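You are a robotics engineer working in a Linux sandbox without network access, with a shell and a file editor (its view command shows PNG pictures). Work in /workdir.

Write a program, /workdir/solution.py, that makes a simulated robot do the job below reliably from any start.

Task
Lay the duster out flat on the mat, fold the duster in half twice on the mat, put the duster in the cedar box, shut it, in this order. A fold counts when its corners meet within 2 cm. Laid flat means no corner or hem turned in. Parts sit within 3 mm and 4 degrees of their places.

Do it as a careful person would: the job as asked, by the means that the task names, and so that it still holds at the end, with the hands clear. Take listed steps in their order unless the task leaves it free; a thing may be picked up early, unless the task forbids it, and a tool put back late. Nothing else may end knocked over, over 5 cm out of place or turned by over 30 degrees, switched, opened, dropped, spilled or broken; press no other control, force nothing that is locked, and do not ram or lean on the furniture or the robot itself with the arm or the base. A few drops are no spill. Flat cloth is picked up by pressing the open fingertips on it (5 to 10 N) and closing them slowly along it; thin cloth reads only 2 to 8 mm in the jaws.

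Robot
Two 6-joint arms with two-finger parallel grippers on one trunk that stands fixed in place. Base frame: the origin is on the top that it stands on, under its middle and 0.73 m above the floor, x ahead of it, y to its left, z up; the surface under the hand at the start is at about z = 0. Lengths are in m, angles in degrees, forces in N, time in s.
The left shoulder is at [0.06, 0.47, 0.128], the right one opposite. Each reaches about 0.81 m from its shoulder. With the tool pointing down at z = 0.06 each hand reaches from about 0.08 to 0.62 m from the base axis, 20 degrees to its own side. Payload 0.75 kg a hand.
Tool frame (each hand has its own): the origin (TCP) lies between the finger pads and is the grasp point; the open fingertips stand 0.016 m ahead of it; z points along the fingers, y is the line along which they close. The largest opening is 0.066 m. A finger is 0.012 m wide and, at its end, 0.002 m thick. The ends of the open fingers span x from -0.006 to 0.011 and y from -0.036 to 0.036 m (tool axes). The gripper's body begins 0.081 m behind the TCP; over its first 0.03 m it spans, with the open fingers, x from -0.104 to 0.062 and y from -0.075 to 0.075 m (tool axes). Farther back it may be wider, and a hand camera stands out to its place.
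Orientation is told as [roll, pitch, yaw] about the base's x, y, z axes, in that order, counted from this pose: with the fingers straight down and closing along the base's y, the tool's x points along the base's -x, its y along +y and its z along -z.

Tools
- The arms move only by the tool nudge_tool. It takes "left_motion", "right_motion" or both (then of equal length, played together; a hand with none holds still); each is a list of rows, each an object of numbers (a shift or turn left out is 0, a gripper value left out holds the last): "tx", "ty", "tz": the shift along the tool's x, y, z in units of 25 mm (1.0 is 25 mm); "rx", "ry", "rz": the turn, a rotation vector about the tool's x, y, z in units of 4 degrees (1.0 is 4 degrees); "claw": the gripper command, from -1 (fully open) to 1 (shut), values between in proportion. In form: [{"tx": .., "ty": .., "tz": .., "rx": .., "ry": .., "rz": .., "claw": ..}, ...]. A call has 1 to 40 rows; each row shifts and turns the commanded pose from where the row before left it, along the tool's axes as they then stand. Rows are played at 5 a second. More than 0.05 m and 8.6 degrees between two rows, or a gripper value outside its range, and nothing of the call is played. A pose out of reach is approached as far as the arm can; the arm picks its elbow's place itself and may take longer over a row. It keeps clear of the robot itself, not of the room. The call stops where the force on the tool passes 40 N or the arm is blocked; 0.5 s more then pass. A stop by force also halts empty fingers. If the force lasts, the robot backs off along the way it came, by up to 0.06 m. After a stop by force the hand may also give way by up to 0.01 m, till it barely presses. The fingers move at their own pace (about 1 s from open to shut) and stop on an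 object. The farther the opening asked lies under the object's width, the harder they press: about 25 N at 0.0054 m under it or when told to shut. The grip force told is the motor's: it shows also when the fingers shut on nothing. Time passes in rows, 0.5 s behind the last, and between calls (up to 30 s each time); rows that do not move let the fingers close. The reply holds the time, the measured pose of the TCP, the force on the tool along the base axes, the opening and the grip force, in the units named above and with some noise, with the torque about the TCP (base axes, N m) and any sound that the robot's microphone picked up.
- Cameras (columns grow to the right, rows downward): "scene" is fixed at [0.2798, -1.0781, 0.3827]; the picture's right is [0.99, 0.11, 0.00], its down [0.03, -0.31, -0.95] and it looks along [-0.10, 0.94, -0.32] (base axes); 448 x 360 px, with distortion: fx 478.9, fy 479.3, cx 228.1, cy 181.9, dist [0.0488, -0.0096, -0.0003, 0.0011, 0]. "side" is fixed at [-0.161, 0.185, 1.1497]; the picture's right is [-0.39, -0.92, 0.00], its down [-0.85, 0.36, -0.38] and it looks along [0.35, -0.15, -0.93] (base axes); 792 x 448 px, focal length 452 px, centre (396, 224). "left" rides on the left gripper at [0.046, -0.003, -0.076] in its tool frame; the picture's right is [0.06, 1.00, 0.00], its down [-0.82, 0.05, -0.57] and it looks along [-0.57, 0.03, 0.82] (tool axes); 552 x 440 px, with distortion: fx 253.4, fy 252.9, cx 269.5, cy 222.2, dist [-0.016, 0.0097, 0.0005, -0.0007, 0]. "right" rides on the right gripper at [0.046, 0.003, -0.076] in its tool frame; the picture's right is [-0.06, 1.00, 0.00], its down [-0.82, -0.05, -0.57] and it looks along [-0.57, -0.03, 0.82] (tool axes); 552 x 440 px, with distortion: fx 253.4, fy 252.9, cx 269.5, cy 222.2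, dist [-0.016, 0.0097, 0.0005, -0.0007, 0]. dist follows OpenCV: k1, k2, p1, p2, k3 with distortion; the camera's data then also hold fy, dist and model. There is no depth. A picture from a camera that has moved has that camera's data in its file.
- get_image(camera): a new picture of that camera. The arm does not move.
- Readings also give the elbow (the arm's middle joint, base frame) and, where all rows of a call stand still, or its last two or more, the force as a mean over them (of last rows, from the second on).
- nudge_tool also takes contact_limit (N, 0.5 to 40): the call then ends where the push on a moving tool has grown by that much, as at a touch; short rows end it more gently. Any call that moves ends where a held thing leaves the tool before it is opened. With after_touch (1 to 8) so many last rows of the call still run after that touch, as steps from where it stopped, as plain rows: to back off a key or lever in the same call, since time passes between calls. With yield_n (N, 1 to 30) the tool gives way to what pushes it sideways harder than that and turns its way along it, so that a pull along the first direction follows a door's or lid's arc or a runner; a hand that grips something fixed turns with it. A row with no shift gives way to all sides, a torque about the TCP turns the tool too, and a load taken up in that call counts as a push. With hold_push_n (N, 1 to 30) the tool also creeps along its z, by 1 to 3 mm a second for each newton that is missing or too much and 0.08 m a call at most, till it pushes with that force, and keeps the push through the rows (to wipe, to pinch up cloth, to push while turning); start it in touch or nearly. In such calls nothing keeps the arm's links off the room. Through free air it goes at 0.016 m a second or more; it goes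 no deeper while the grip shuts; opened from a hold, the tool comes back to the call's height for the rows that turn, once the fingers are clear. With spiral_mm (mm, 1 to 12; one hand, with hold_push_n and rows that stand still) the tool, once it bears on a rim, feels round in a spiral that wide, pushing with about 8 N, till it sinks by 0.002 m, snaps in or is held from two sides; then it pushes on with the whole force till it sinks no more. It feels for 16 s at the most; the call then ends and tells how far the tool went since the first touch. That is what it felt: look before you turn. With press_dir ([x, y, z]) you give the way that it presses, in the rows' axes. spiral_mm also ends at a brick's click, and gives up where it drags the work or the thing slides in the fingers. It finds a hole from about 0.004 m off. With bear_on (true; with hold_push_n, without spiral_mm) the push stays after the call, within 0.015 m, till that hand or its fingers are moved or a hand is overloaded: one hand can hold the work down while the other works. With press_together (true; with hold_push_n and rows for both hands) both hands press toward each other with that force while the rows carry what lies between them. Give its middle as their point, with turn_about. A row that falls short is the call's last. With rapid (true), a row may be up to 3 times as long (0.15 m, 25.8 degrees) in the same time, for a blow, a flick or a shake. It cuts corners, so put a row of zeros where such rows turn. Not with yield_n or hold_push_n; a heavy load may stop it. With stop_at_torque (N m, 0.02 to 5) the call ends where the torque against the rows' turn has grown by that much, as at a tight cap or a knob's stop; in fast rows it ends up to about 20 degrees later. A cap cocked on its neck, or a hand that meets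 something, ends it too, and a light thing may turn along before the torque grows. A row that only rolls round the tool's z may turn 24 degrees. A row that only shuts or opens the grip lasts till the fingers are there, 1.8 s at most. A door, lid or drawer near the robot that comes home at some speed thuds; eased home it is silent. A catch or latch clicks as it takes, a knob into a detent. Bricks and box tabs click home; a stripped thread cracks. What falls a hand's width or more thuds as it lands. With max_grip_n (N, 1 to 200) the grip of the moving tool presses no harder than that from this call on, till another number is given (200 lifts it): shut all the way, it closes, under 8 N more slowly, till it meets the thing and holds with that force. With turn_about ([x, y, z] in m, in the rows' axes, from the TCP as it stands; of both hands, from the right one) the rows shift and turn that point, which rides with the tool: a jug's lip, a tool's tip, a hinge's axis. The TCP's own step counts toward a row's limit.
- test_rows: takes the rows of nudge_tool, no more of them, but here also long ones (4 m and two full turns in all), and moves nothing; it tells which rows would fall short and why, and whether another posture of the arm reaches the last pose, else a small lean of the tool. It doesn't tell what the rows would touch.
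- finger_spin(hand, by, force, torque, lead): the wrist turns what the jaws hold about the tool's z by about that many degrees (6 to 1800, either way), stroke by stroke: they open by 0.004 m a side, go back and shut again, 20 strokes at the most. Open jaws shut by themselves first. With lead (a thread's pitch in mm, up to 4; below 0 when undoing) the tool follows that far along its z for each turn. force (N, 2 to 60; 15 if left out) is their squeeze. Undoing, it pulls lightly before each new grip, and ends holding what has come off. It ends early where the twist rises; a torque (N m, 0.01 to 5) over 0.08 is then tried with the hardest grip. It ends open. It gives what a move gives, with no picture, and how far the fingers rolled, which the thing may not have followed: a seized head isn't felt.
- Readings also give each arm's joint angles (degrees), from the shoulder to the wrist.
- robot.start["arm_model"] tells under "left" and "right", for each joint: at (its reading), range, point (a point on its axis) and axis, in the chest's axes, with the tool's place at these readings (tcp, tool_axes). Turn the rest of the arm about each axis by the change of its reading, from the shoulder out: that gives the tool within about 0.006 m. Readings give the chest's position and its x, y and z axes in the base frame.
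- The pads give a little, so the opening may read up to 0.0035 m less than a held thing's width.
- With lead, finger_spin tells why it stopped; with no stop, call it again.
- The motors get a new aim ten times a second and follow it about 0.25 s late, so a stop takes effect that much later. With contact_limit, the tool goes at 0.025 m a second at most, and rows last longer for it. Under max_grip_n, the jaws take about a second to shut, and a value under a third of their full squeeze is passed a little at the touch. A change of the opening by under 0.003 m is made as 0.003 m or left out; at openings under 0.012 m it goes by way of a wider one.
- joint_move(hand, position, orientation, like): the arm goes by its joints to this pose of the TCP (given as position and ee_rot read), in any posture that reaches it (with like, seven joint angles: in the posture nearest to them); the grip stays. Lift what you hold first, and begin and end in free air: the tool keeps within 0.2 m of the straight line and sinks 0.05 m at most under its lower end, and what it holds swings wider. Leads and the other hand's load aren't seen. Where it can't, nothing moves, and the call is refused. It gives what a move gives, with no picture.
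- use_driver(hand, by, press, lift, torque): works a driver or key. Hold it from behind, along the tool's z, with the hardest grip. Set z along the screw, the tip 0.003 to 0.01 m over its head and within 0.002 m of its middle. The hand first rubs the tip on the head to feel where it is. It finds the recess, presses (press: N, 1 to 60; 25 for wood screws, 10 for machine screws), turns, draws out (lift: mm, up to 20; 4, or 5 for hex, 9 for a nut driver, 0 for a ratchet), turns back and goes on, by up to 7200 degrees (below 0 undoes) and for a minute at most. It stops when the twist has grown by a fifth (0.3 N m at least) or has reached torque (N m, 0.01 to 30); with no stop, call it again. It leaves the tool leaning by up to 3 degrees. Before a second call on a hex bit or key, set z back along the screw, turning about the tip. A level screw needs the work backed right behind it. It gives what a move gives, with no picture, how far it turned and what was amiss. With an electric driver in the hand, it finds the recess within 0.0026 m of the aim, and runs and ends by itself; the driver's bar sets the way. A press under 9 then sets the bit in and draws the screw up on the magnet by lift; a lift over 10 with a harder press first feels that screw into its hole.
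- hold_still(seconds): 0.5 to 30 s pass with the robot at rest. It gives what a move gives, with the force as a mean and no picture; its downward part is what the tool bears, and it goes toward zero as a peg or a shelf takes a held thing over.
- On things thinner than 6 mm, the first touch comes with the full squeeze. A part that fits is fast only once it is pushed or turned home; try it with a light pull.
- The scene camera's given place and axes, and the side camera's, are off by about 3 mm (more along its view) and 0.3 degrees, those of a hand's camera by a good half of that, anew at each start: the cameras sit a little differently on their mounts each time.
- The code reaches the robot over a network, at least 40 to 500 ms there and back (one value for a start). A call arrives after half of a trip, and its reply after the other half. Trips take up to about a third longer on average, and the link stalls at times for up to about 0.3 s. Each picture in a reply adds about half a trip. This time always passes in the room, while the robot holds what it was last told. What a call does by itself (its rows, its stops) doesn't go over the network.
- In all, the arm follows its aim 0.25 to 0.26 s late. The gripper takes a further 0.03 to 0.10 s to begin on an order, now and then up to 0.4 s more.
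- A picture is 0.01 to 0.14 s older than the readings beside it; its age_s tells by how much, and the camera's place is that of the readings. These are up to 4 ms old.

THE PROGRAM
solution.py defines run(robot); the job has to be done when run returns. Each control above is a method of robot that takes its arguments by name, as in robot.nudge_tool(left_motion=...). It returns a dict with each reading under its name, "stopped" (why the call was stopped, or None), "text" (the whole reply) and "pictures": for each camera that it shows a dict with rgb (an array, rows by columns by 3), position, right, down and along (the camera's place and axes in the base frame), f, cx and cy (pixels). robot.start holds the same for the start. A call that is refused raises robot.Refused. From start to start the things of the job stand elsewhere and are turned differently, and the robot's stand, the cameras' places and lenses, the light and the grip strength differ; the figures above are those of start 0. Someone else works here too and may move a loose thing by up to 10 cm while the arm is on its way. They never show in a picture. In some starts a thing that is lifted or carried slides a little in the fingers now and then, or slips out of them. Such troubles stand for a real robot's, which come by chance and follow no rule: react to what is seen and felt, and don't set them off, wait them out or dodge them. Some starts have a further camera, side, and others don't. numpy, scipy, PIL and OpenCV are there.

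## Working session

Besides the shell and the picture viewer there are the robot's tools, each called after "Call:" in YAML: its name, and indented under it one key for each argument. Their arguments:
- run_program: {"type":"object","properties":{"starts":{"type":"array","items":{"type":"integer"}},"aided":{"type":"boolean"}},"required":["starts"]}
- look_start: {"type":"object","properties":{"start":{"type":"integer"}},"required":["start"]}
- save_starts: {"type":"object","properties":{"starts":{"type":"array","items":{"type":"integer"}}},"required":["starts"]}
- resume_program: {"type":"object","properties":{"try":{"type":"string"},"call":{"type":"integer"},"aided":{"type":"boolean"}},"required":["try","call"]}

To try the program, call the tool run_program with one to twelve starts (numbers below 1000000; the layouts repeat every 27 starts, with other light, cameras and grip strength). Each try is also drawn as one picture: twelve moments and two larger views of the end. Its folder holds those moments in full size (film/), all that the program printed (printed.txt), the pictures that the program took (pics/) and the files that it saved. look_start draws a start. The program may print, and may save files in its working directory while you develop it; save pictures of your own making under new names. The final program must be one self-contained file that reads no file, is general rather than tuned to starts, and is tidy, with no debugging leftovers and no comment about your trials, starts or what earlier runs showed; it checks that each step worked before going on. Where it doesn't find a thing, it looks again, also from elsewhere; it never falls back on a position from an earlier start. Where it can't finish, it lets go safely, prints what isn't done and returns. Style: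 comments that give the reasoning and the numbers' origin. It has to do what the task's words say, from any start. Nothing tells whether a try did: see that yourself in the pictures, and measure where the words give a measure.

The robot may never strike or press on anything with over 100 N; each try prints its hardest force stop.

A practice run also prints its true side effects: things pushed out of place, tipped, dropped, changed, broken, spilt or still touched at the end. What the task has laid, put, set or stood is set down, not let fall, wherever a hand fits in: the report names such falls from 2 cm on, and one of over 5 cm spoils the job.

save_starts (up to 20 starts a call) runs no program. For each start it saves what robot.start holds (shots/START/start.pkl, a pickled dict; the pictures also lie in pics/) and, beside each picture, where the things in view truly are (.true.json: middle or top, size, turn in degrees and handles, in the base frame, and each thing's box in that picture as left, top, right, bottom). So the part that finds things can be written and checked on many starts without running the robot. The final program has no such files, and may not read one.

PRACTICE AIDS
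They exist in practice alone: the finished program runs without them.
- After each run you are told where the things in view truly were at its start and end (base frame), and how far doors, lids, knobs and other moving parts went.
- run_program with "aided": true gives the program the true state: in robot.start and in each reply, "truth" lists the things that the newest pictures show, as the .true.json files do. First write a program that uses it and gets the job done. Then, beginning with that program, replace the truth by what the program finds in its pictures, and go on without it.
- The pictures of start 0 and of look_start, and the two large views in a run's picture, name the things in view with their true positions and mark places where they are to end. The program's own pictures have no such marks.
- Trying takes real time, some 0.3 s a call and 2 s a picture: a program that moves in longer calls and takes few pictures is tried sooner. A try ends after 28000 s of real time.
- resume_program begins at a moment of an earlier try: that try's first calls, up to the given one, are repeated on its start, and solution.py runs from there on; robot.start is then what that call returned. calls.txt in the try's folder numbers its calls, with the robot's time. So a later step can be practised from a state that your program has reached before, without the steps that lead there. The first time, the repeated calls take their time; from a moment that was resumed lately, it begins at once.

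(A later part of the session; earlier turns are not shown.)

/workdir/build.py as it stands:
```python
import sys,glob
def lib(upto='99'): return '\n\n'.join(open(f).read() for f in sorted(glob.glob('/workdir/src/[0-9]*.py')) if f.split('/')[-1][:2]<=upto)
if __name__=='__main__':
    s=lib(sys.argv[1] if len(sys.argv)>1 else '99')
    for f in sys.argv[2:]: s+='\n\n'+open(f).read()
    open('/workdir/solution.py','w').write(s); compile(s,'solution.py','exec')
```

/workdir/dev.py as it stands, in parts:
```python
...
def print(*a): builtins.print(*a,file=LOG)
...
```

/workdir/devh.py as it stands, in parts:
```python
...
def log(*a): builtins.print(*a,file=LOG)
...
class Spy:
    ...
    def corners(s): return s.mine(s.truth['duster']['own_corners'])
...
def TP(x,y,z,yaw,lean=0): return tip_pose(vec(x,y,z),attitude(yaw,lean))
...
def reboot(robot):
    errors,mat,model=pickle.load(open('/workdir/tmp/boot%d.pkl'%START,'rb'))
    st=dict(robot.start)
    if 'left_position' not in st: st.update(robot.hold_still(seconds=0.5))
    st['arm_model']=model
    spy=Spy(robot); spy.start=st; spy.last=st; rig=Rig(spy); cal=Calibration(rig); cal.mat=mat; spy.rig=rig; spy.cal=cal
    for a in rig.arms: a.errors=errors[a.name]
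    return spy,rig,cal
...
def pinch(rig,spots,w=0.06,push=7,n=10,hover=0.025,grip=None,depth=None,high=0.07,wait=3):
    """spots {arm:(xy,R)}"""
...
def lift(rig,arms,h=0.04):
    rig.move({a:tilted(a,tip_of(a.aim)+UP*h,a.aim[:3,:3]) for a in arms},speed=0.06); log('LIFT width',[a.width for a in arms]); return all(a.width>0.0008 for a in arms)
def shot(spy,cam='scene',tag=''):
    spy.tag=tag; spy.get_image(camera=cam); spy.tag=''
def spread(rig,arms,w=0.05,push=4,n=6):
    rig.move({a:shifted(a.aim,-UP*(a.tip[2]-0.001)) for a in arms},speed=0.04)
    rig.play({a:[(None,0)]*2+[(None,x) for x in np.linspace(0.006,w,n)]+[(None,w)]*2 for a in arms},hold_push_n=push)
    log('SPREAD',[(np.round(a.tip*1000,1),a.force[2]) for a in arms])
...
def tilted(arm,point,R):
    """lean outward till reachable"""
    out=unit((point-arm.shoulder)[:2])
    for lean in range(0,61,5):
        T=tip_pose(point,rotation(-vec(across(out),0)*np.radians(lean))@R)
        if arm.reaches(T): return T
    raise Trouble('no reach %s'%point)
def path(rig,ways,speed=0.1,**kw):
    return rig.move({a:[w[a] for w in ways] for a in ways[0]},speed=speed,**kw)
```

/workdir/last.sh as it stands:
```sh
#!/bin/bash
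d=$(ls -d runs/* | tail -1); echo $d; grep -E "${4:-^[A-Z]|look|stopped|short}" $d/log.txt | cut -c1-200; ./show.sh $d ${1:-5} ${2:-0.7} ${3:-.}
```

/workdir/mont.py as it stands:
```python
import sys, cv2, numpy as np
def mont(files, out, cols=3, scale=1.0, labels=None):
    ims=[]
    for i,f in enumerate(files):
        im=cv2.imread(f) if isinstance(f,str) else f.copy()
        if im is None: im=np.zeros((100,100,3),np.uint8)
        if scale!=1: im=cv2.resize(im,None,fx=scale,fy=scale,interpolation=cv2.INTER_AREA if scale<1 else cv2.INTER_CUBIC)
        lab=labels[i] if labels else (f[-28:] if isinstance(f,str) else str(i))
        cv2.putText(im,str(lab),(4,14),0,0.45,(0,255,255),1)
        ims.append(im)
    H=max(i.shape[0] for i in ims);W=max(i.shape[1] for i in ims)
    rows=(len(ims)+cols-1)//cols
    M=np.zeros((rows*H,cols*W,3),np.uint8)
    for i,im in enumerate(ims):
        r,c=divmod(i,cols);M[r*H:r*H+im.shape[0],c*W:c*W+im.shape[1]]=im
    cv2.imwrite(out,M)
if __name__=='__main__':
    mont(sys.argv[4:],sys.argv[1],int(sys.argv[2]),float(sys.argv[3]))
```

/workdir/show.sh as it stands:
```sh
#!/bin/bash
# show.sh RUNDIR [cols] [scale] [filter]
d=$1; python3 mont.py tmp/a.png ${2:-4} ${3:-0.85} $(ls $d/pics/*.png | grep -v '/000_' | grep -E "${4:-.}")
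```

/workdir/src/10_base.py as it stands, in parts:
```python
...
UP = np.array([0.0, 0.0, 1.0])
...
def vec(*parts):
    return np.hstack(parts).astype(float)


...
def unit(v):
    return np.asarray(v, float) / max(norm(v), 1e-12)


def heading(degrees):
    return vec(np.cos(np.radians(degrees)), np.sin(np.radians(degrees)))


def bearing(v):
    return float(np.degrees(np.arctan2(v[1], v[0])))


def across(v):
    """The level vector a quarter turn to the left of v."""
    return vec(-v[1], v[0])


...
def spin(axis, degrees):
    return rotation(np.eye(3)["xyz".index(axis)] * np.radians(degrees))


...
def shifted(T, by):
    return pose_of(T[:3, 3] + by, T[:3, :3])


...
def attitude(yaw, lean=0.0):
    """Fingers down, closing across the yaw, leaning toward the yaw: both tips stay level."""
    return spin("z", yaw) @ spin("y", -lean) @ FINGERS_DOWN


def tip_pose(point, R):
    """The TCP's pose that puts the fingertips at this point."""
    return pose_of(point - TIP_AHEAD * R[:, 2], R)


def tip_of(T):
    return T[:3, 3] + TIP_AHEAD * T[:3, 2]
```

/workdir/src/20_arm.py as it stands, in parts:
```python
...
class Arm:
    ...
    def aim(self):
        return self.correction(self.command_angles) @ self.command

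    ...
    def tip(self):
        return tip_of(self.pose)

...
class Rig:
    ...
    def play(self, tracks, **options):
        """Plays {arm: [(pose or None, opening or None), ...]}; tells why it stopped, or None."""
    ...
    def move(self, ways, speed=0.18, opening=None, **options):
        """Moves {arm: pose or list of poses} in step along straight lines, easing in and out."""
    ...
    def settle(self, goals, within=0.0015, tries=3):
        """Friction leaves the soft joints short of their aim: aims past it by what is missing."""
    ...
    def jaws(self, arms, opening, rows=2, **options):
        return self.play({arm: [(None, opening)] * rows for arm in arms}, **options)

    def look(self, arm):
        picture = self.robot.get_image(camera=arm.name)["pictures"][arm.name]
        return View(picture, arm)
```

View /workdir/tmp/a.png

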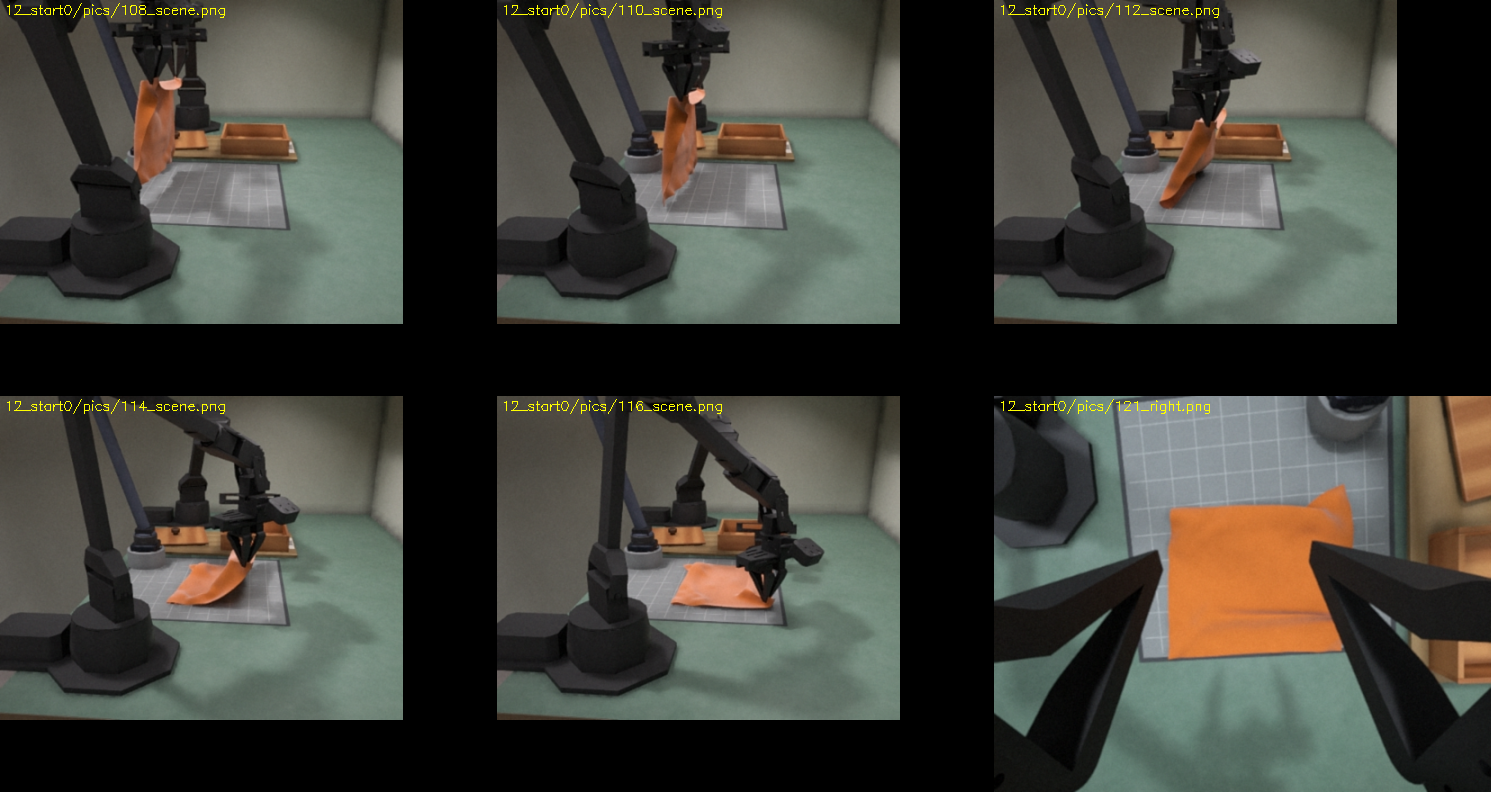

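```bash
cd /workdir; cat > crop.py <<'E'
import sys,cv2
from mont import mont
x0,y0,x1,y1=map(int,sys.argv[1].split(',')); sc=float(sys.argv[2]); cols=int(sys.argv[3])
mont([cv2.imread(f)[y0:y1,x0:x1] for f in sys.argv[4:]],'tmp/a.png',cols,sc,[f[-14:] for f in sys.argv[4:]])
E
python3 crop.py 110,50,260,250 2.6 4 runs/010_start0/pics/105_scene.png runs/012_start0/pics/1{08,10,12}_scene.png
```

```text
(no output)
```

View /workdir/tmp/a.png

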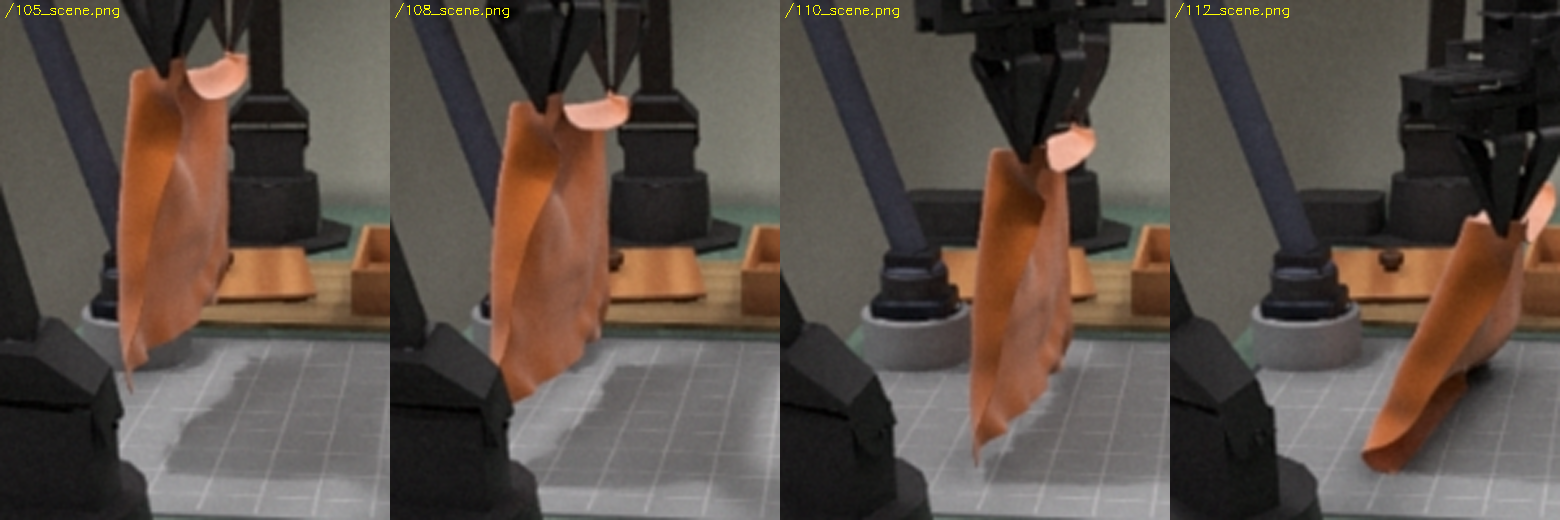

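```bash
cd /workdir; cat > exp.py <<'E'
def run(robot):
    spy,rig,cal=reboot(robot); L,R=rig.left,rig.right
    y=-0.16; h=0.118
    def both(x,z,lean=0): return {L:tilted(L,vec(x,y+h,z),spin('y',-lean)@attitude(-90,15)),R:tilted(R,vec(x,y-h,z),spin('y',-lean)@attitude(-45))}
    rig.move(both(0.46,0.27,25),speed=0.15); shot(spy)
    path(rig,[both(0.38,0.21,25)]); shot(spy)
    path(rig,[both(0.30,0.15,20)]); shot(spy)
    path(rig,[both(0.2,0.07,15)]); shot(spy)
    path(rig,[both(0.13,0.02,0),both(0.11,0.01,0)]); shot(spy)
    spread(rig,[L,R],0.045)
    rig.move({a:tilted(a,tip_of(a.aim)+UP*0.06,a.aim[:3,:3]) for a in rig.arms})
    rig.move({L:TP(0.25,0.2,0.2,-60,0),R:TP(0.22,-0.15,0.25,0,-30)},opening=0.066); rig.look(R)
E
python3 build.py 40 devh.py exp.py
```

```text
(no output)
```

Call:
resume_program:
  try: "010_start0"
  call: 81
  aided: true

```text
start 0: the program ran to its end; ended at 181 s after 15 calls; force stops 0; side effects: none; picture: runs/013_start0/film.png
truly, at the start (base frame, m): duster middle [0.336, -0.489, 0.015], its own corners [[0.339, -0.611, 0.025], [0.289, -0.561, 0.018], [0.284, -0.347, 0.003], [0.419, -0.525, 0.023]], 36% lying open; mat top [0.158, -0.131, 0.0], turned 90.0 degrees; duster box top [0.288, 0.204, 0.017], turned -180.0 degrees; cedar lid middle [0.04, 0.225, 0.027], turned -79.0 degrees; cedar box middle [0.288, 0.204, 0.035], turned -90.0 degrees; cedar box job board middle [0.183, 0.204, 0.006], turned -90.0 degrees
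truly, at the end (base frame, m): duster middle [0.197, -0.158, 0.004], its own corners [[0.115, -0.294, 0.026], [0.308, -0.296, 0.001], [0.328, -0.028, 0.004], [0.149, -0.036, 0.003]], 76% lying open; mat top [0.158, -0.131, 0.0], turned 90.0 degrees; cedar lid middle [0.04, 0.225, 0.027], turned -79.0 degrees; cedar box middle [0.288, 0.204, 0.035], turned -90.0 degrees; cedar box job board middle [0.183, 0.204, 0.006], turned -90.0 degrees
```

```bash
cd /workdir; ./last.sh 3 0.9
```

```text
runs/013_start0
 #2 look 1 scene  ([[0.462, -0.299, 0.294], [0.439, -0.279, 0.032], [0.448, -0.019, 0.038], [0.473, -0.045, 0.261]], 0.16, 0.294)
 #4 look 2 scene  ([[0.386, -0.3, 0.233], [0.403, -0.278, 0.001], [0.417, -0.017, 0.001], [0.399, -0.045, 0.203]], 0.19, 0.233)
 #6 look 3 scene  ([[0.308, -0.299, 0.176], [0.403, -0.284, 0.001], [0.402, -0.021, 0.007], [0.318, -0.045, 0.127]], 0.48, 0.176)
 #8 look 4 scene  ([[0.209, -0.297, 0.1], [0.379, -0.293, 0.001], [0.385, -0.028, 0.007], [0.221, -0.043, 0.051]], 0.69, 0.1)
 #10 look 5 scene  ([[0.127, -0.296, 0.039], [0.313, -0.302, 0.001], [0.329, -0.033, 0.007], [0.132, -0.041, 0.011]], 0.79, 0.039)
SPREAD [(array([106.5, -45.8,   5. ]), np.float64(8.33)), (array([ 109.1, -273.7,    1.8]), np.float64(8.36))]
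 #15 look 6 right  ([[0.115, -0.294, 0.026], [0.308, -0.296, 0.001], [0.328, -0.028, 0.004], [0.149, -0.036, 0.003]], 0.76, 0.026)
```

View /workdir/tmp/a.png

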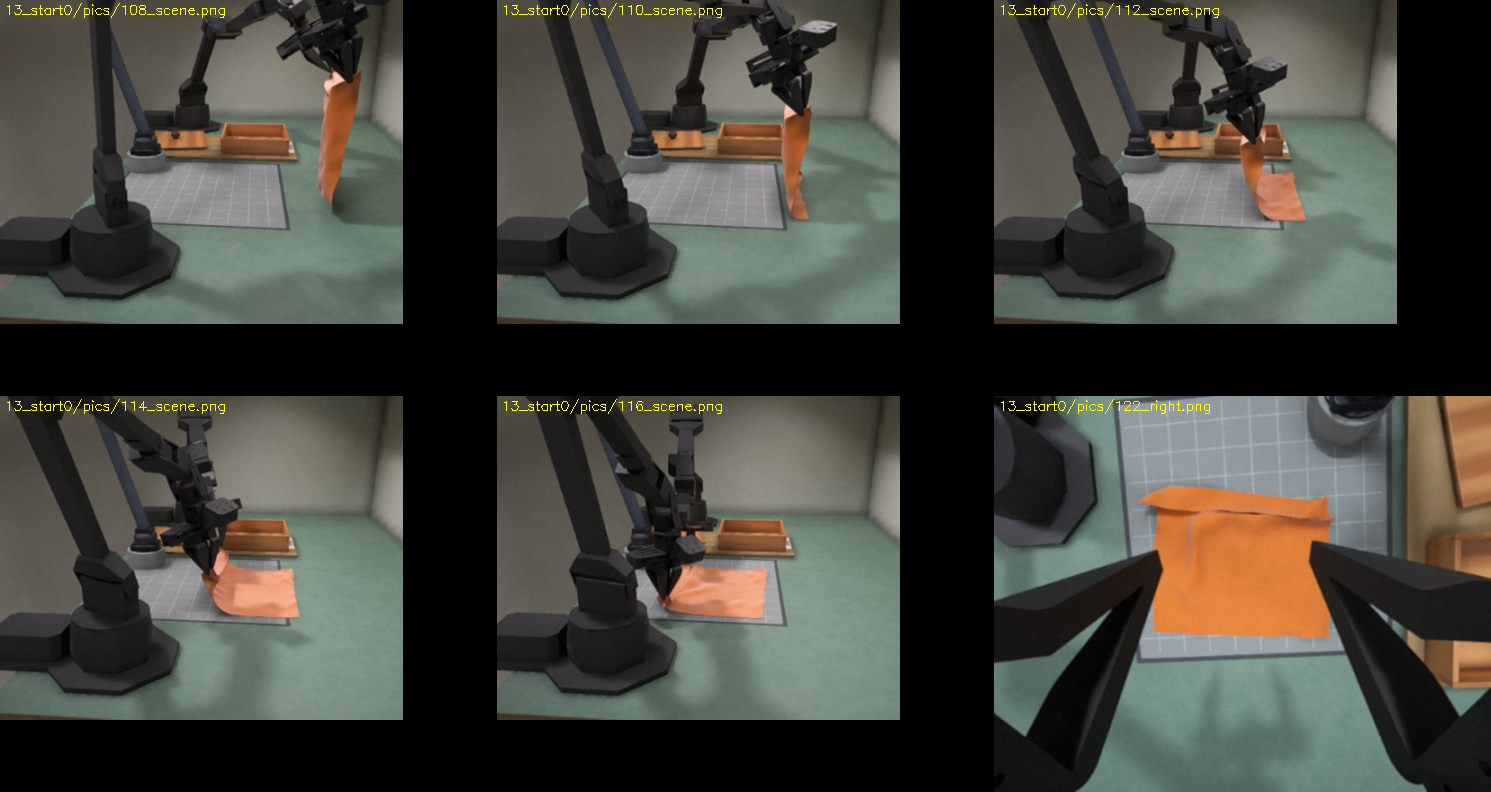

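```bash
cd /workdir; tail -2 runs/013_start0/calls.txt; cat > exp.py <<'E'
def run(robot):
    spy,rig,cal=reboot(robot); L,R=rig.left,rig.right
    rig.look(R)
    for share,b,w in [(0.05,0.025,0.035),(0.4,0.018,0.028),(0.7,0.035,0.045)]:
        c=spy.corners(); e=unit((c[2]-c[1])[:2]); out=-across(e); p=c[1][:2]+share*(c[2]-c[1])[:2]
        xy=p-out*(b-w/2); Rm=attitude(bearing(e)); T=lambda z: tip_pose(vec(xy,z),Rm)
        rig.move({R:[T(0.06),T(0.025)]},opening=w); rig.settle({R:T(0.025)},tries=1)
        rig.move({R:shifted(R.aim,-UP*(R.tip[2]+0.001))},speed=0.04); rig.look(R)
        rig.play({R:[(None,w)]*2+[(None,x) for x in np.linspace(w,w/2,5)[1:]]+[(None,w/2)]},hold_push_n=6); rig.look(R)
        rig.play({R:[(None,x) for x in np.linspace(w/2,0,5)[1:]]+[(None,0)]*2},hold_push_n=6); rig.look(R)
        log('PINCH',b,w,R.width,R.tip)
        lift(rig,[R],0.04); rig.look(R)
        rig.move({R:T(0.008)},speed=0.05); rig.jaws([R],w,4); rig.move({R:T(0.05)}); rig.look(R)
E
python3 build.py 40 devh.py exp.py
```

```text
95 181.1 s nudge_tool
96 181.3 s get_image
```

Call:
resume_program:
  try: "013_start0"
  call: 95
  aided: true

```text
start 0: the program ran to its end; ended at 248 s after 43 calls; force stops 0; side effects: none; picture: runs/014_start0/film.png
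truly, at the start (base frame, m): duster middle [0.336, -0.489, 0.015], its own corners [[0.339, -0.611, 0.025], [0.289, -0.561, 0.018], [0.284, -0.347, 0.003], [0.419, -0.525, 0.023]], 36% lying open; mat top [0.158, -0.131, 0.0], turned 90.0 degrees; duster box top [0.288, 0.204, 0.017], turned -180.0 degrees; cedar lid middle [0.04, 0.225, 0.027], turned -79.0 degrees; cedar box middle [0.288, 0.204, 0.035], turned -90.0 degrees; cedar box job board middle [0.183, 0.204, 0.006], turned -90.0 degrees
truly, at the end (base frame, m): duster middle [0.214, -0.156, 0.003], its own corners [[0.119, -0.286, 0.027], [0.33, -0.293, 0.001], [0.356, -0.038, 0.001], [0.148, -0.03, 0.003]], 82% lying open; mat top [0.158, -0.131, 0.0], turned 90.0 degrees; cedar lid middle [0.04, 0.225, 0.027], turned -79.0 degrees; cedar box middle [0.288, 0.204, 0.035], turned -90.0 degrees; cedar box job board middle [0.183, 0.204, 0.006], turned -90.0 degrees
```

```bash
cd /workdir; ./last.sh 3 0.9; d=$(ls -d runs/* | tail -1); python3 crop.py 130,40,410,280 1.1 5 $(ls $d/pics/*right.png | tail -15)
```

```text
runs/014_start0
 #1 look 1 right  ([[0.115, -0.294, 0.026], [0.308, -0.296, 0.001], [0.328, -0.028, 0.004], [0.149, -0.036, 0.003]], 0.76, 0.026)
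 #5 look 2 right  ([[0.115, -0.294, 0.026], [0.308, -0.296, 0.001], [0.328, -0.028, 0.004], [0.149, -0.036, 0.003]], 0.76, 0.026)
 #6 t190.4 r 7 [0.302, -0.2816, 0.0174] [-1.0, 0.5, 84.4] F [-1.54, -1.14, 9.68] w 0.0169 0.0 {'hold_push_n': 6} stopped in row 7 (right hand): the held thing left the tool; the commanded pose is now 
 #7 look 3 right  ([[0.112, -0.295, 0.027], [0.306, -0.296, 0.001], [0.332, -0.028, 0.006], [0.149, -0.036, 0.003]], 0.78, 0.027)
 #9 look 4 right  ([[0.109, -0.295, 0.024], [0.311, -0.294, 0.001], [0.332, -0.028, 0.005], [0.149, -0.036, 0.003]], 0.79, 0.024)
PINCH 0.025 0.035 0.0 [ 0.3021 -0.2769  0.0013]
LIFT width [0.0]
 #11 look 5 right  ([[0.109, -0.295, 0.024], [0.314, -0.296, 0.001], [0.332, -0.028, 0.005], [0.149, -0.036, 0.003]], 0.79, 0.024)
 #15 look 6 right  ([[0.109, -0.295, 0.024], [0.314, -0.296, 0.001], [0.332, -0.028, 0.005], [0.149, -0.036, 0.003]], 0.79, 0.024)
 #19 look 7 right  ([[0.109, -0.295, 0.024], [0.314, -0.296, 0.001], [0.332, -0.028, 0.005], [0.149, -0.036, 0.003]], 0.79, 0.024)
 #20 t213.7 r 7 [0.3168, -0.1863, 0.0171] [-1.0, 0.3, 84.4] F [1.0, 0.96, 9.4] w 0.0127 0.0 {'hold_push_n': 6} stopped in row 7 (right hand): the held thing left the tool; the commanded pose is now th
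 #21 look 8 right  ([[0.11, -0.294, 0.026], [0.319, -0.292, 0.001], [0.334, -0.025, 0.006], [0.149, -0.036, 0.003]], 0.81, 0.026)
 #23 look 9 right  ([[0.106, -0.292, 0.029], [0.321, -0.292, 0.001], [0.334, -0.024, 0.005], [0.149, -0.036, 0.003]], 0.82, 0.029)
PINCH 0.018 0.028 0.0 [ 0.3163 -0.1799  0.0011]
LIFT width [0.0]
 #25 look 10 right  ([[0.105, -0.291, 0.029], [0.319, -0.294, 0.001], [0.335, -0.025, 0.007], [0.149, -0.036, 0.003]], 0.81, 0.029)
 #29 look 11 right  ([[0.105, -0.291, 0.029], [0.319, -0.294, 0.001], [0.335, -0.025, 0.007], [0.149, -0.036, 0.003]], 0.81, 0.029)
 #33 look 12 right  ([[0.105, -0.291, 0.029], [0.319, -0.294, 0.001], [0.335, -0.025, 0.007], [0.149, -0.036, 0.003]], 0.81, 0.029)
 #35 look 13 right  ([[0.11, -0.288, 0.029], [0.324, -0.292, 0.001], [0.345, -0.027, 0.001], [0.148, -0.035, 0.003]], 0.81, 0.029)
 #37 look 14 right  ([[0.119, -0.284, 0.028], [0.331, -0.288, 0.001], [0.354, -0.04, 0.001], [0.147, -0.031, 0.003]], 0.8, 0.028)
PINCH 0.035 0.045 0.0023 [ 0.313  -0.0983  0.0004]
LIFT width [0.0023]
 #39 look 15 right  ([[0.119, -0.286, 0.028], [0.331, -0.289, 0.001], [0.35, -0.044, 0.028], [0.148, -0.03, 0.003]], 0.8, 0.04)
 #43 look 16 right  ([[0.119, -0.286, 0.027], [0.33, -0.293, 0.001], [0.356, -0.038, 0.001], [0.148, -0.03, 0.003]], 0.82, 0.027)
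```

View /workdir/tmp/a.png

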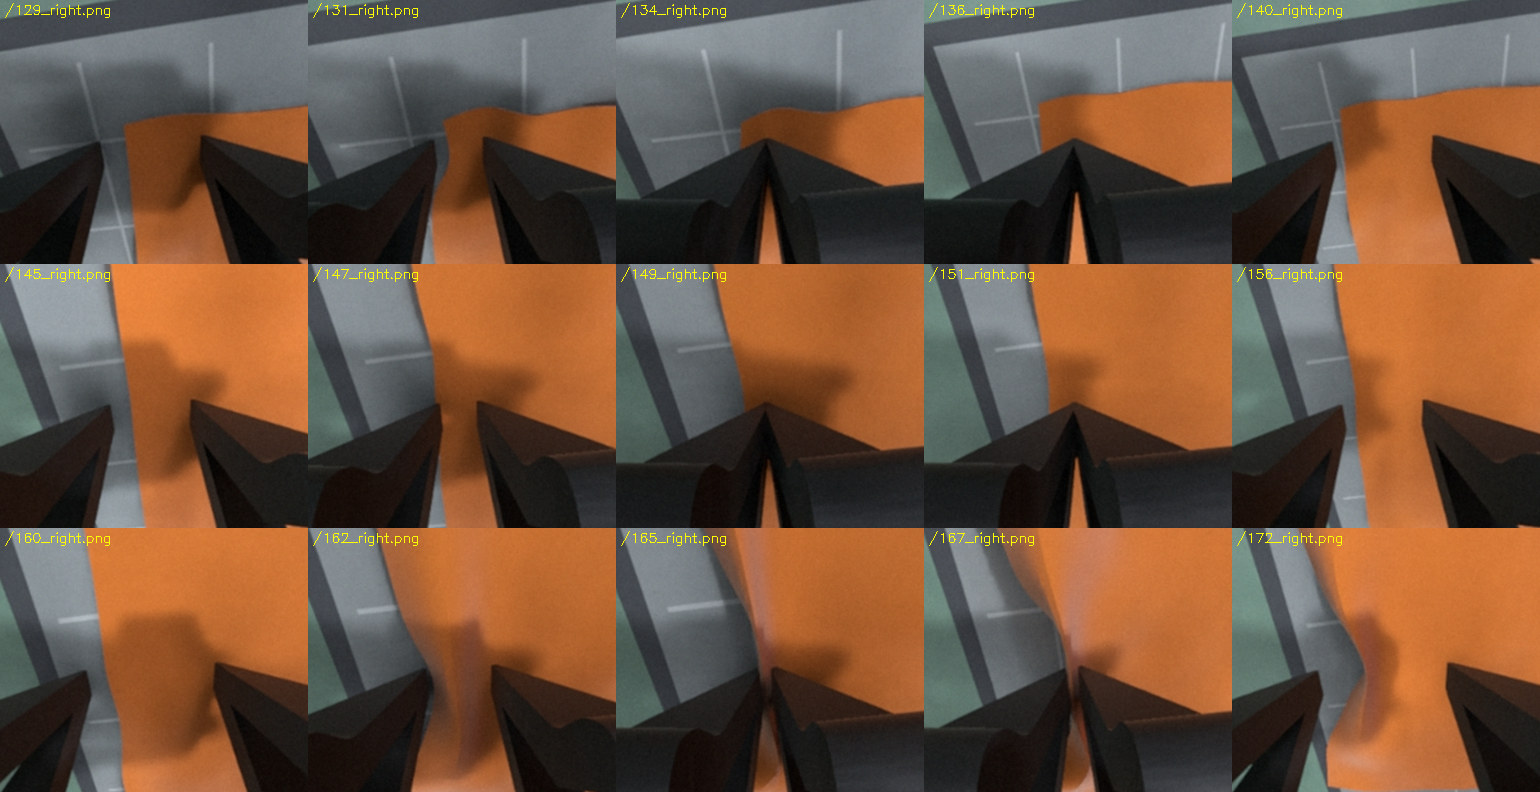

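```bash
cd /workdir; cat > exp.py <<'E'
def run(robot):
    spy,rig,cal=reboot(robot); L,R=rig.left,rig.right
    y=-0.14; h=0.118
    def both(x,z,lean=0): return {L:tilted(L,vec(x,y+h,z),attitude(-90,15)),R:tilted(R,vec(x,y-h,z),attitude(-45))}
    rig.move(both(0.085,0.26),speed=0.12); shot(spy)
    spy.hold_still(seconds=10); shot(spy)
    w=[both(0.20,0.21),both(0.29,0.11),both(0.325,0.04),both(0.33,0.015)]
    rig.play({a:[(p[a],None) for p in w] for a in (L,R)},rapid=True); shot(spy)
    spread(rig,[L,R],0.045)
    rig.move({a:tilted(a,tip_of(a.aim)+UP*0.06,a.aim[:3,:3]) for a in rig.arms})
    rig.move({L:TP(0.25,0.2,0.2,-60,0),R:TP(0.22,-0.15,0.25,0,-30)},opening=0.066); rig.look(R)
E
python3 build.py 40 devh.py exp.py
```

```text
(no output)
```

Call:
resume_program:
  try: "010_start0"
  call: 81
  aided: true

```text
start 0: the program ran to its end; ended at 181 s after 11 calls; force stops 0; side effects: none; picture: runs/015_start0/film.png
truly, at the start (base frame, m): duster middle [0.336, -0.489, 0.015], its own corners [[0.339, -0.611, 0.025], [0.289, -0.561, 0.018], [0.284, -0.347, 0.003], [0.419, -0.525, 0.023]], 36% lying open; mat top [0.158, -0.131, 0.0], turned 90.0 degrees; duster box top [0.288, 0.204, 0.017], turned -180.0 degrees; cedar lid middle [0.04, 0.225, 0.027], turned -79.0 degrees; cedar box middle [0.288, 0.204, 0.035], turned -90.0 degrees; cedar box job board middle [0.183, 0.204, 0.006], turned -90.0 degrees
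truly, at the end (base frame, m): duster middle [0.243, -0.134, 0.003], its own corners [[0.36, -0.278, 0.009], [0.111, -0.251, 0.001], [0.132, 0.017, 0.007], [0.36, -0.014, 0.001]], 88% lying open; mat top [0.158, -0.131, 0.0], turned 90.0 degrees; cedar lid middle [0.04, 0.225, 0.027], turned -79.0 degrees; cedar box middle [0.288, 0.204, 0.035], turned -90.0 degrees; cedar box job board middle [0.183, 0.204, 0.006], turned -90.0 degrees
```

```bash
cd /workdir; ./last.sh 4 0.7 . .
```

```text
runs/015_start0
 #1 t159.0 l 3 [0.0851, -0.0274, 0.2669] [0.1, -15.4, -91.3] F [1.8, -20.5, 8.0] w 0.0026 5.3   
 #1 t159.0 r 3 [0.0898, -0.255, 0.2811] [0.9, -0.8, -48.2] F [0.6, 8.6, 4.5] w 0.0026 11.3   
 #2 look 1 scene  ([[0.103, -0.28, 0.286], [0.044, -0.27, 0.046], [0.07, -0.01, 0.037], [0.106, -0.023, 0.242]], 0.21, 0.286)
 #4 look 2 scene  ([[0.103, -0.28, 0.285], [0.042, -0.268, 0.046], [0.068, -0.008, 0.038], [0.106, -0.022, 0.243]], 0.21, 0.285)
 #5 t171.8 l 4 [0.3306, -0.0252, 0.0305] [0.9, -16.4, -91.1] F [1.2, -1.5, 4.7] w 0.0026 5.0 {'rapid': True}  
 #5 t171.8 r 4 [0.3319, -0.2552, 0.0381] [0.3, -0.2, -46.9] F [0.1, 1.0, 3.3] w 0.0026 11.2 {'rapid': True}  
 #6 look 3 scene  ([[0.346, -0.277, 0.041], [0.116, -0.252, 0.001], [0.132, 0.017, 0.008], [0.349, -0.023, 0.005]], 0.82, 0.041)
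 #7 t173.8 l 5 [0.3316, -0.0257, 0.021] [0.9, -16.6, -91.1] F [1.1, -2.8, 6.4] w 0.0026 5.3   
 #7 t173.8 r 5 [0.3309, -0.2563, 0.0177] [0.4, -0.2, -46.9] F [1.3, 1.1, 6.7] w 0.0026 11.5   
 #8 t176.5 l 10 [0.3388, -0.0237, 0.0209] [1.0, -17.2, -90.2] F [1.67, -1.04, 7.54] w 0.045 0.0 {'hold_push_n': 4}  
 #8 t176.5 r 10 [0.3307, -0.2554, 0.0173] [0.6, -0.1, -47.0] F [-0.57, -0.5, 7.01] w 0.045 0.0 {'hold_push_n': 4}  
SPREAD [(array([336.1, -23.5,   5.5]), np.float64(7.54)), (array([ 328.4, -252. ,    1.6]), np.float64(7.01))]
 #9 t178.0 l 4 [0.3315, -0.0215, 0.0536] [-0.6, -14.7, -90.4] F [1.5, 0.0, -7.2] w 0.0455 0.0   
 #9 t178.0 r 4 [0.3254, -0.259, 0.0652] [-1.3, 0.1, -47.0] F [1.5, 0.4, -7.1] w 0.0452 0.0   
 #10 t180.7 l 10 [0.2488, 0.191, 0.2063] [-0.3, -0.5, -62.2] F [7.2, -10.0, 2.0] w 0.066 0.1   
 #10 t180.7 r 10 [0.2324, -0.153, 0.2564] [-3.4, 29.1, -4.7] F [-7.5, -7.9, -5.9] w 0.066 0.1   
 #11 look 4 right  ([[0.36, -0.278, 0.009], [0.111, -0.251, 0.001], [0.132, 0.017, 0.007], [0.36, -0.014, 0.001]], 0.88, 0.018)
```

View /workdir/tmp/a.png

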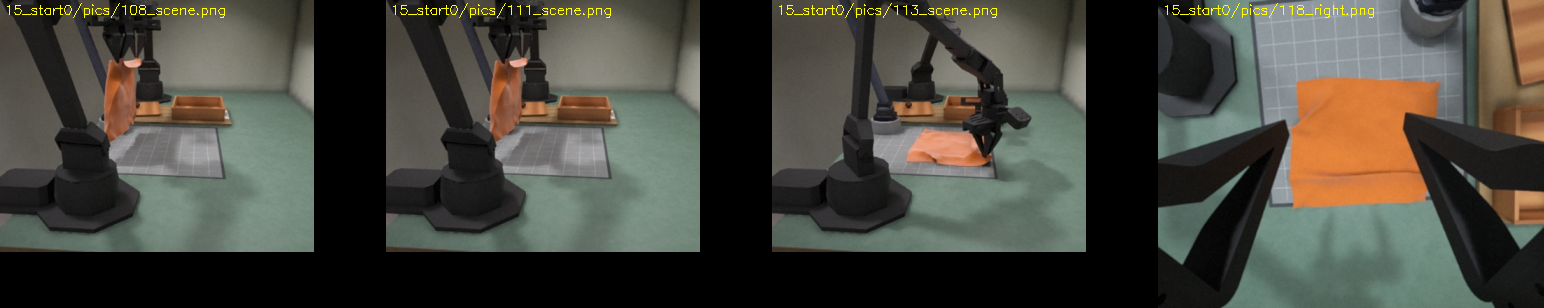

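```bash
cd /workdir; python3 - <<'E'
import cv2
from mont import mont
a=cv2.imread('runs/015_start0/pics/118_right.png')[80:320,150:430]; b=cv2.imread('runs/015_start0/pics/113_scene.png')[150:270,170:320]
mont([cv2.resize(a,None,fx=2.5,fy=2.5,interpolation=cv2.INTER_CUBIC),cv2.resize(b,None,fx=4.6,fy=4.6,interpolation=cv2.INTER_CUBIC)],'tmp/a.png',2)
E
grep -h -o '"size[^]]*]' shots/0/pics/*scene*true.json | head; python3 -c "
import json,glob
f=glob.glob('/workdir/shots/0/pics/*scene*true.json')[0]; print(open(f).read()[:1500])"
```

```text
"size": [0.4, 0.4]
"size": [0.176, 0.176]
"size": [0.194, 0.194, 0.032]
"size": [0.194, 0.194, 0.048]
"size": [0.24, 0.45, 0.011]
{"time_s": 0.0, "things": [{"name": "duster", "centre": [0.336, -0.489, 0.015], "corners": [[0.25, -0.477, 0.001], [0.339, -0.611, 0.025], [0.422, -0.476, 0.002], [0.284, -0.347, 0.003]], "top_z": 0.054, "own_corners": [[0.339, -0.611, 0.025], [0.289, -0.561, 0.018], [0.284, -0.347, 0.003], [0.419, -0.525, 0.023]], "lies_open": 0.36, "box": [254, 255, 385, 356]}, {"name": "mat", "top": [0.158, -0.131, 0.0], "size": [0.4, 0.4], "yaw": 90.0}, {"name": "duster box", "top": [0.288, 0.204, 0.017], "size": [0.176, 0.176], "yaw": -180.0}, {"name": "cedar lid", "centre": [0.04, 0.225, 0.027], "size": [0.194, 0.194, 0.032], "yaw": -79.0, "tilt": 0, "foot_top_z": [0.011, 0.043], "box": [172, 145, 232, 167]}, {"name": "cedar box", "centre": [0.288, 0.204, 0.035], "size": [0.194, 0.194, 0.048], "yaw": -90.0, "tilt": 0, "foot_top_z": [0.011, 0.059], "box": [245, 136, 321, 174]}, {"name": "cedar box job board", "centre": [0.183, 0.204, 0.006], "size": [0.24, 0.45, 0.011], "yaw": -90.0, "tilt": 0, "foot_top_z": [0.0, 0.011], "box": [183, 150, 330, 180]}]}
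```

View /workdir/tmp/a.png

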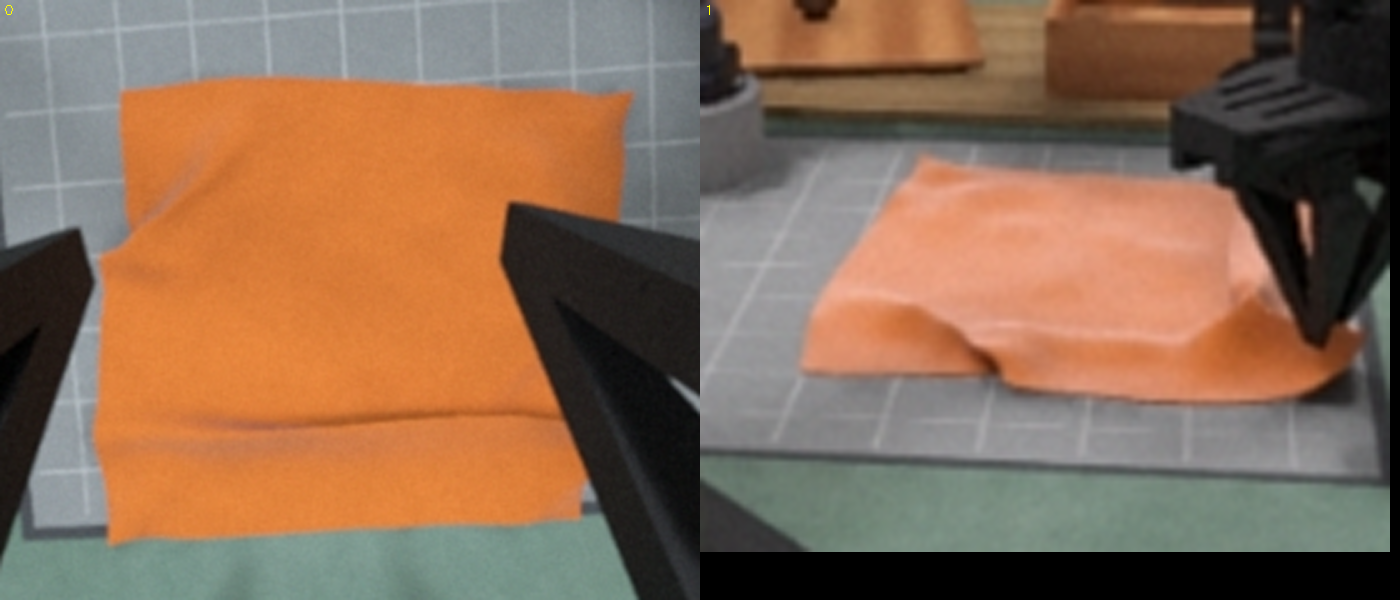

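```bash
cd /workdir; cat >> devh.py <<'E'
def stretch(rig,spots,by=0.025,push=4,w=0.0,n=8):
    """spots {arm:(xy,R,dir)}"""
    T=lambda a,z: tip_pose(vec(spots[a][0][:2],z),spots[a][1])
    rig.move({a:[tilted(a,vec(spots[a][0][:2],max(0.07,0.6*a.tip[2])),spots[a][1]),T(a,0.025)] for a in spots},opening=w); rig.settle({a:T(a,0.025) for a in spots},tries=1,within=0.002)
    rig.move({a:shifted(a.aim,-UP*(a.tip[2]+0.0)) for a in spots},speed=0.04)
    t0={a:a.tip for a in spots}
    rig.play({a:[(None,None)]*2+[(shifted(a.aim,vec(spots[a][2],0)*by*(i+1)/n),None) for i in range(n)] for a in spots},hold_push_n=push)
    for a in spots: log('STRETCH',a.name,np.round(t0[a]*1000,1),np.round((a.tip-t0[a])*1000,1),a.force)
    rig.move({a:tilted(a,tip_of(a.aim)+UP*0.06,a.aim[:3,:3]) for a in spots})
def overview(spy,rig):
    L,R=rig.arms
    rig.move({L:TP(0.25,0.2,0.2,-60,0),R:TP(0.25,-0.15,0.25,0,-30)},opening=0.066); rig.look(R)
E
cat > exp.py <<'E'
def run(robot):
    spy,rig,cal=reboot(robot); L,R=rig.left,rig.right
    rig.look(R)
    for i,j,yl,yr in [(3,1,(-60,15),(45,0)),(2,0,(-45,0),(45,0))]:
        c=spy.corners(); u=unit((c[i]-c[j])[:2])
        stretch(rig,{L:(c[i][:2]-0.035*u,attitude(*yl),u*0.3 if i==3 else u),R:(c[j][:2]+0.035*u,attitude(*yr),-u if i==3 else -0.3*u)},by=0.035)
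        overview(spy,rig)
E
python3 build.py 40 devh.py exp.py; tail -2 runs/015_start0/calls.txt
```

```text
91 180.7 s nudge_tool
92 180.9 s get_image
```

Call:
resume_program:
  try: "015_start0"
  call: 91
  aided: true

```text
start 0: the program ran to its end; ended at 208 s after 15 calls; force stops 0; side effects: none; picture: runs/016_start0/film.png
truly, at the start (base frame, m): duster middle [0.336, -0.489, 0.015], its own corners [[0.339, -0.611, 0.025], [0.289, -0.561, 0.018], [0.284, -0.347, 0.003], [0.419, -0.525, 0.023]], 36% lying open; mat top [0.158, -0.131, 0.0], turned 90.0 degrees; duster box top [0.288, 0.204, 0.017], turned -180.0 degrees; cedar lid middle [0.04, 0.225, 0.027], turned -79.0 degrees; cedar box middle [0.288, 0.204, 0.035], turned -90.0 degrees; cedar box job board middle [0.183, 0.204, 0.006], turned -90.0 degrees
truly, at the end (base frame, m): duster middle [0.21, -0.119, 0.002], its own corners [[0.342, -0.263, 0.008], [0.077, -0.245, 0.001], [0.077, 0.025, 0.006], [0.346, 0.001, 0.001]], 94% lying open; mat top [0.158, -0.131, 0.0], turned 90.0 degrees; cedar lid middle [0.04, 0.225, 0.027], turned -79.0 degrees; cedar box middle [0.288, 0.204, 0.035], turned -90.0 degrees; cedar box job board middle [0.183, 0.204, 0.006], turned -90.0 degrees
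```

```bash
cd /workdir; ./last.sh 3 0.9 
```

```text
runs/016_start0
 #1 look 1 right  ([[0.36, -0.278, 0.009], [0.111, -0.251, 0.001], [0.132, 0.017, 0.007], [0.36, -0.014, 0.001]], 0.88, 0.018)
STRETCH left [333.1 -36.3   5.5] [-0.1  0.2  0.1] [  5.2 -13.4   7.7]
STRETCH right [ 134.  -224.3    0.3] [-22.7 -19.5  -0.4] [ 2.2  4.3 10.6]
 #8 look 2 right  ([[0.362, -0.275, 0.009], [0.09, -0.271, 0.001], [0.094, 0.0, 0.007], [0.362, -0.006, 0.001]], 0.99, 0.01)
STRETCH left [117.3 -22.8   4.7] [-15.9  20.4  -2. ] [  3.9 -14.6   8.7]
STRETCH right [ 335.6 -247.7    3.3] [ 2.2 -1.7 -1.9] [-5.5  0.5  6.5]
 #15 look 3 right  ([[0.342, -0.263, 0.008], [0.077, -0.245, 0.001], [0.077, 0.025, 0.006], [0.346, 0.001, 0.001]], 0.94, 0.009)
```

View /workdir/tmp/a.png

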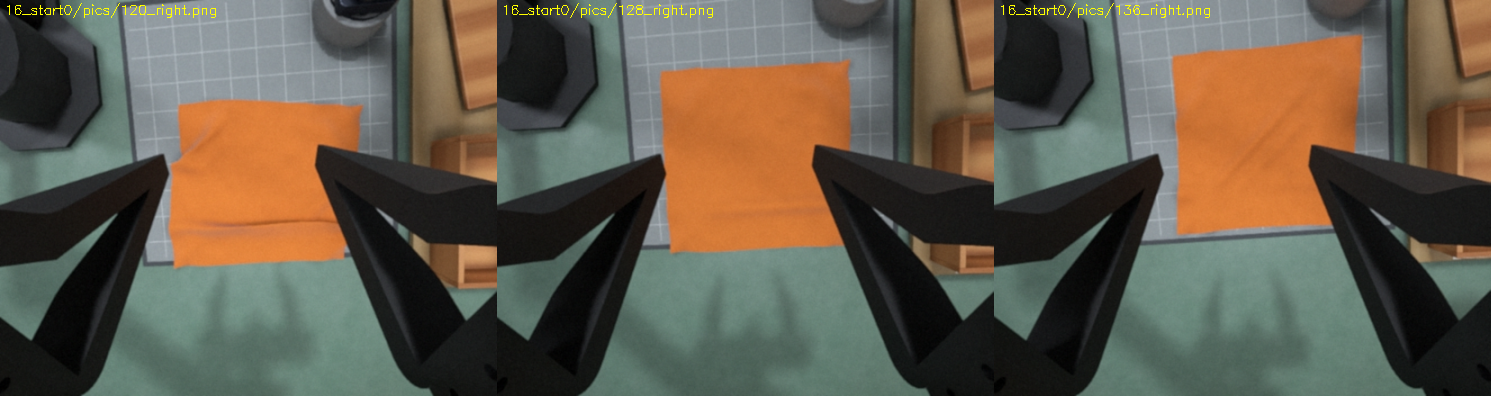

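```bash
cd /workdir; sed -n 97,100p runs/016_start0/calls.txt; cat > exp.py <<'E'
def run(robot):
    spy,rig,cal=reboot(robot); L,R=rig.left,rig.right
    rig.look(R); c=spy.corners()
    pL=c[3][:2]+0.032*heading(-135); pR=c[0][:2]+0.032*heading(135)
    RL=attitude(-135+180,0); RR=attitude(135-180)
    pinch(rig,{L:(pL,RL),R:(pR,RR)},w=0.046)
    if not lift(rig,[L,R],0.03): return
    y=-0.12; h=(pL[1]-pR[1])/2-0.002
    def both(x,z,y=y): return {L:tilted(L,vec(x,y+h,z),RL),R:tilted(R,vec(x,y-h,z),RR)}
    path(rig,[both(0.33,0.12),both(0.36,0.27)],speed=0.15); shot(spy)
    path(rig,[both(0.36,0.255),both(0.29,0.21),both(0.21,0.135)],speed=0.2); shot(spy)
    c=spy.corners(); xe=(c[1][0]+c[2][0])/2-0.022; ye=(c[1][1]+c[2][1])/2
    path(rig,[both(xe-0.10,0.10,ye),both(xe-0.06,0.06,ye)],speed=0.1); shot(spy); rig.look(L); rig.look(R)
    c=spy.corners(); xe=(c[1][0]+c[2][0])/2-0.022; ye=(c[1][1]+c[2][1])/2
    path(rig,[both(xe-0.01,0.02,ye),both(xe,0.01,ye)],speed=0.08); shot(spy)
    spread(rig,[L,R],0.046)
    rig.move({a:tilted(a,tip_of(a.aim)+UP*0.06,a.aim[:3,:3]) for a in rig.arms})
    overview(spy,rig)
E
python3 build.py 40 devh.py exp.py
```

```text
97 191.6 s nudge_tool
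98 194.3 s nudge_tool
99 194.5 s get_image
100 197.9 s nudge_tool
```

Call:
resume_program:
  try: "016_start0"
  call: 98
  aided: true

```text
start 0: the program ran to its end; ended at 235 s after 21 calls; force stops 0; side effects: none; picture: runs/017_start0/film.png
truly, at the start (base frame, m): duster middle [0.336, -0.489, 0.015], its own corners [[0.339, -0.611, 0.025], [0.289, -0.561, 0.018], [0.284, -0.347, 0.003], [0.419, -0.525, 0.023]], 36% lying open; mat top [0.158, -0.131, 0.0], turned 90.0 degrees; duster box top [0.288, 0.204, 0.017], turned -180.0 degrees; cedar lid middle [0.04, 0.225, 0.027], turned -79.0 degrees; cedar box middle [0.288, 0.204, 0.035], turned -90.0 degrees; cedar box job board middle [0.183, 0.204, 0.006], turned -90.0 degrees
truly, at the end (base frame, m): duster middle [0.261, -0.148, 0.004], its own corners [[0.314, -0.279, 0.002], [0.292, -0.28, 0.001], [0.354, -0.028, 0.004], [0.307, -0.022, 0.002]], 50% lying open; mat top [0.158, -0.131, 0.0], turned 90.0 degrees; duster box top [0.288, 0.204, 0.017], turned -180.0 degrees; cedar lid middle [0.04, 0.225, 0.027], turned -79.0 degrees; cedar box middle [0.288, 0.204, 0.035], turned -90.0 degrees; cedar box job board middle [0.183, 0.204, 0.006], turned -90.0 degrees
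```

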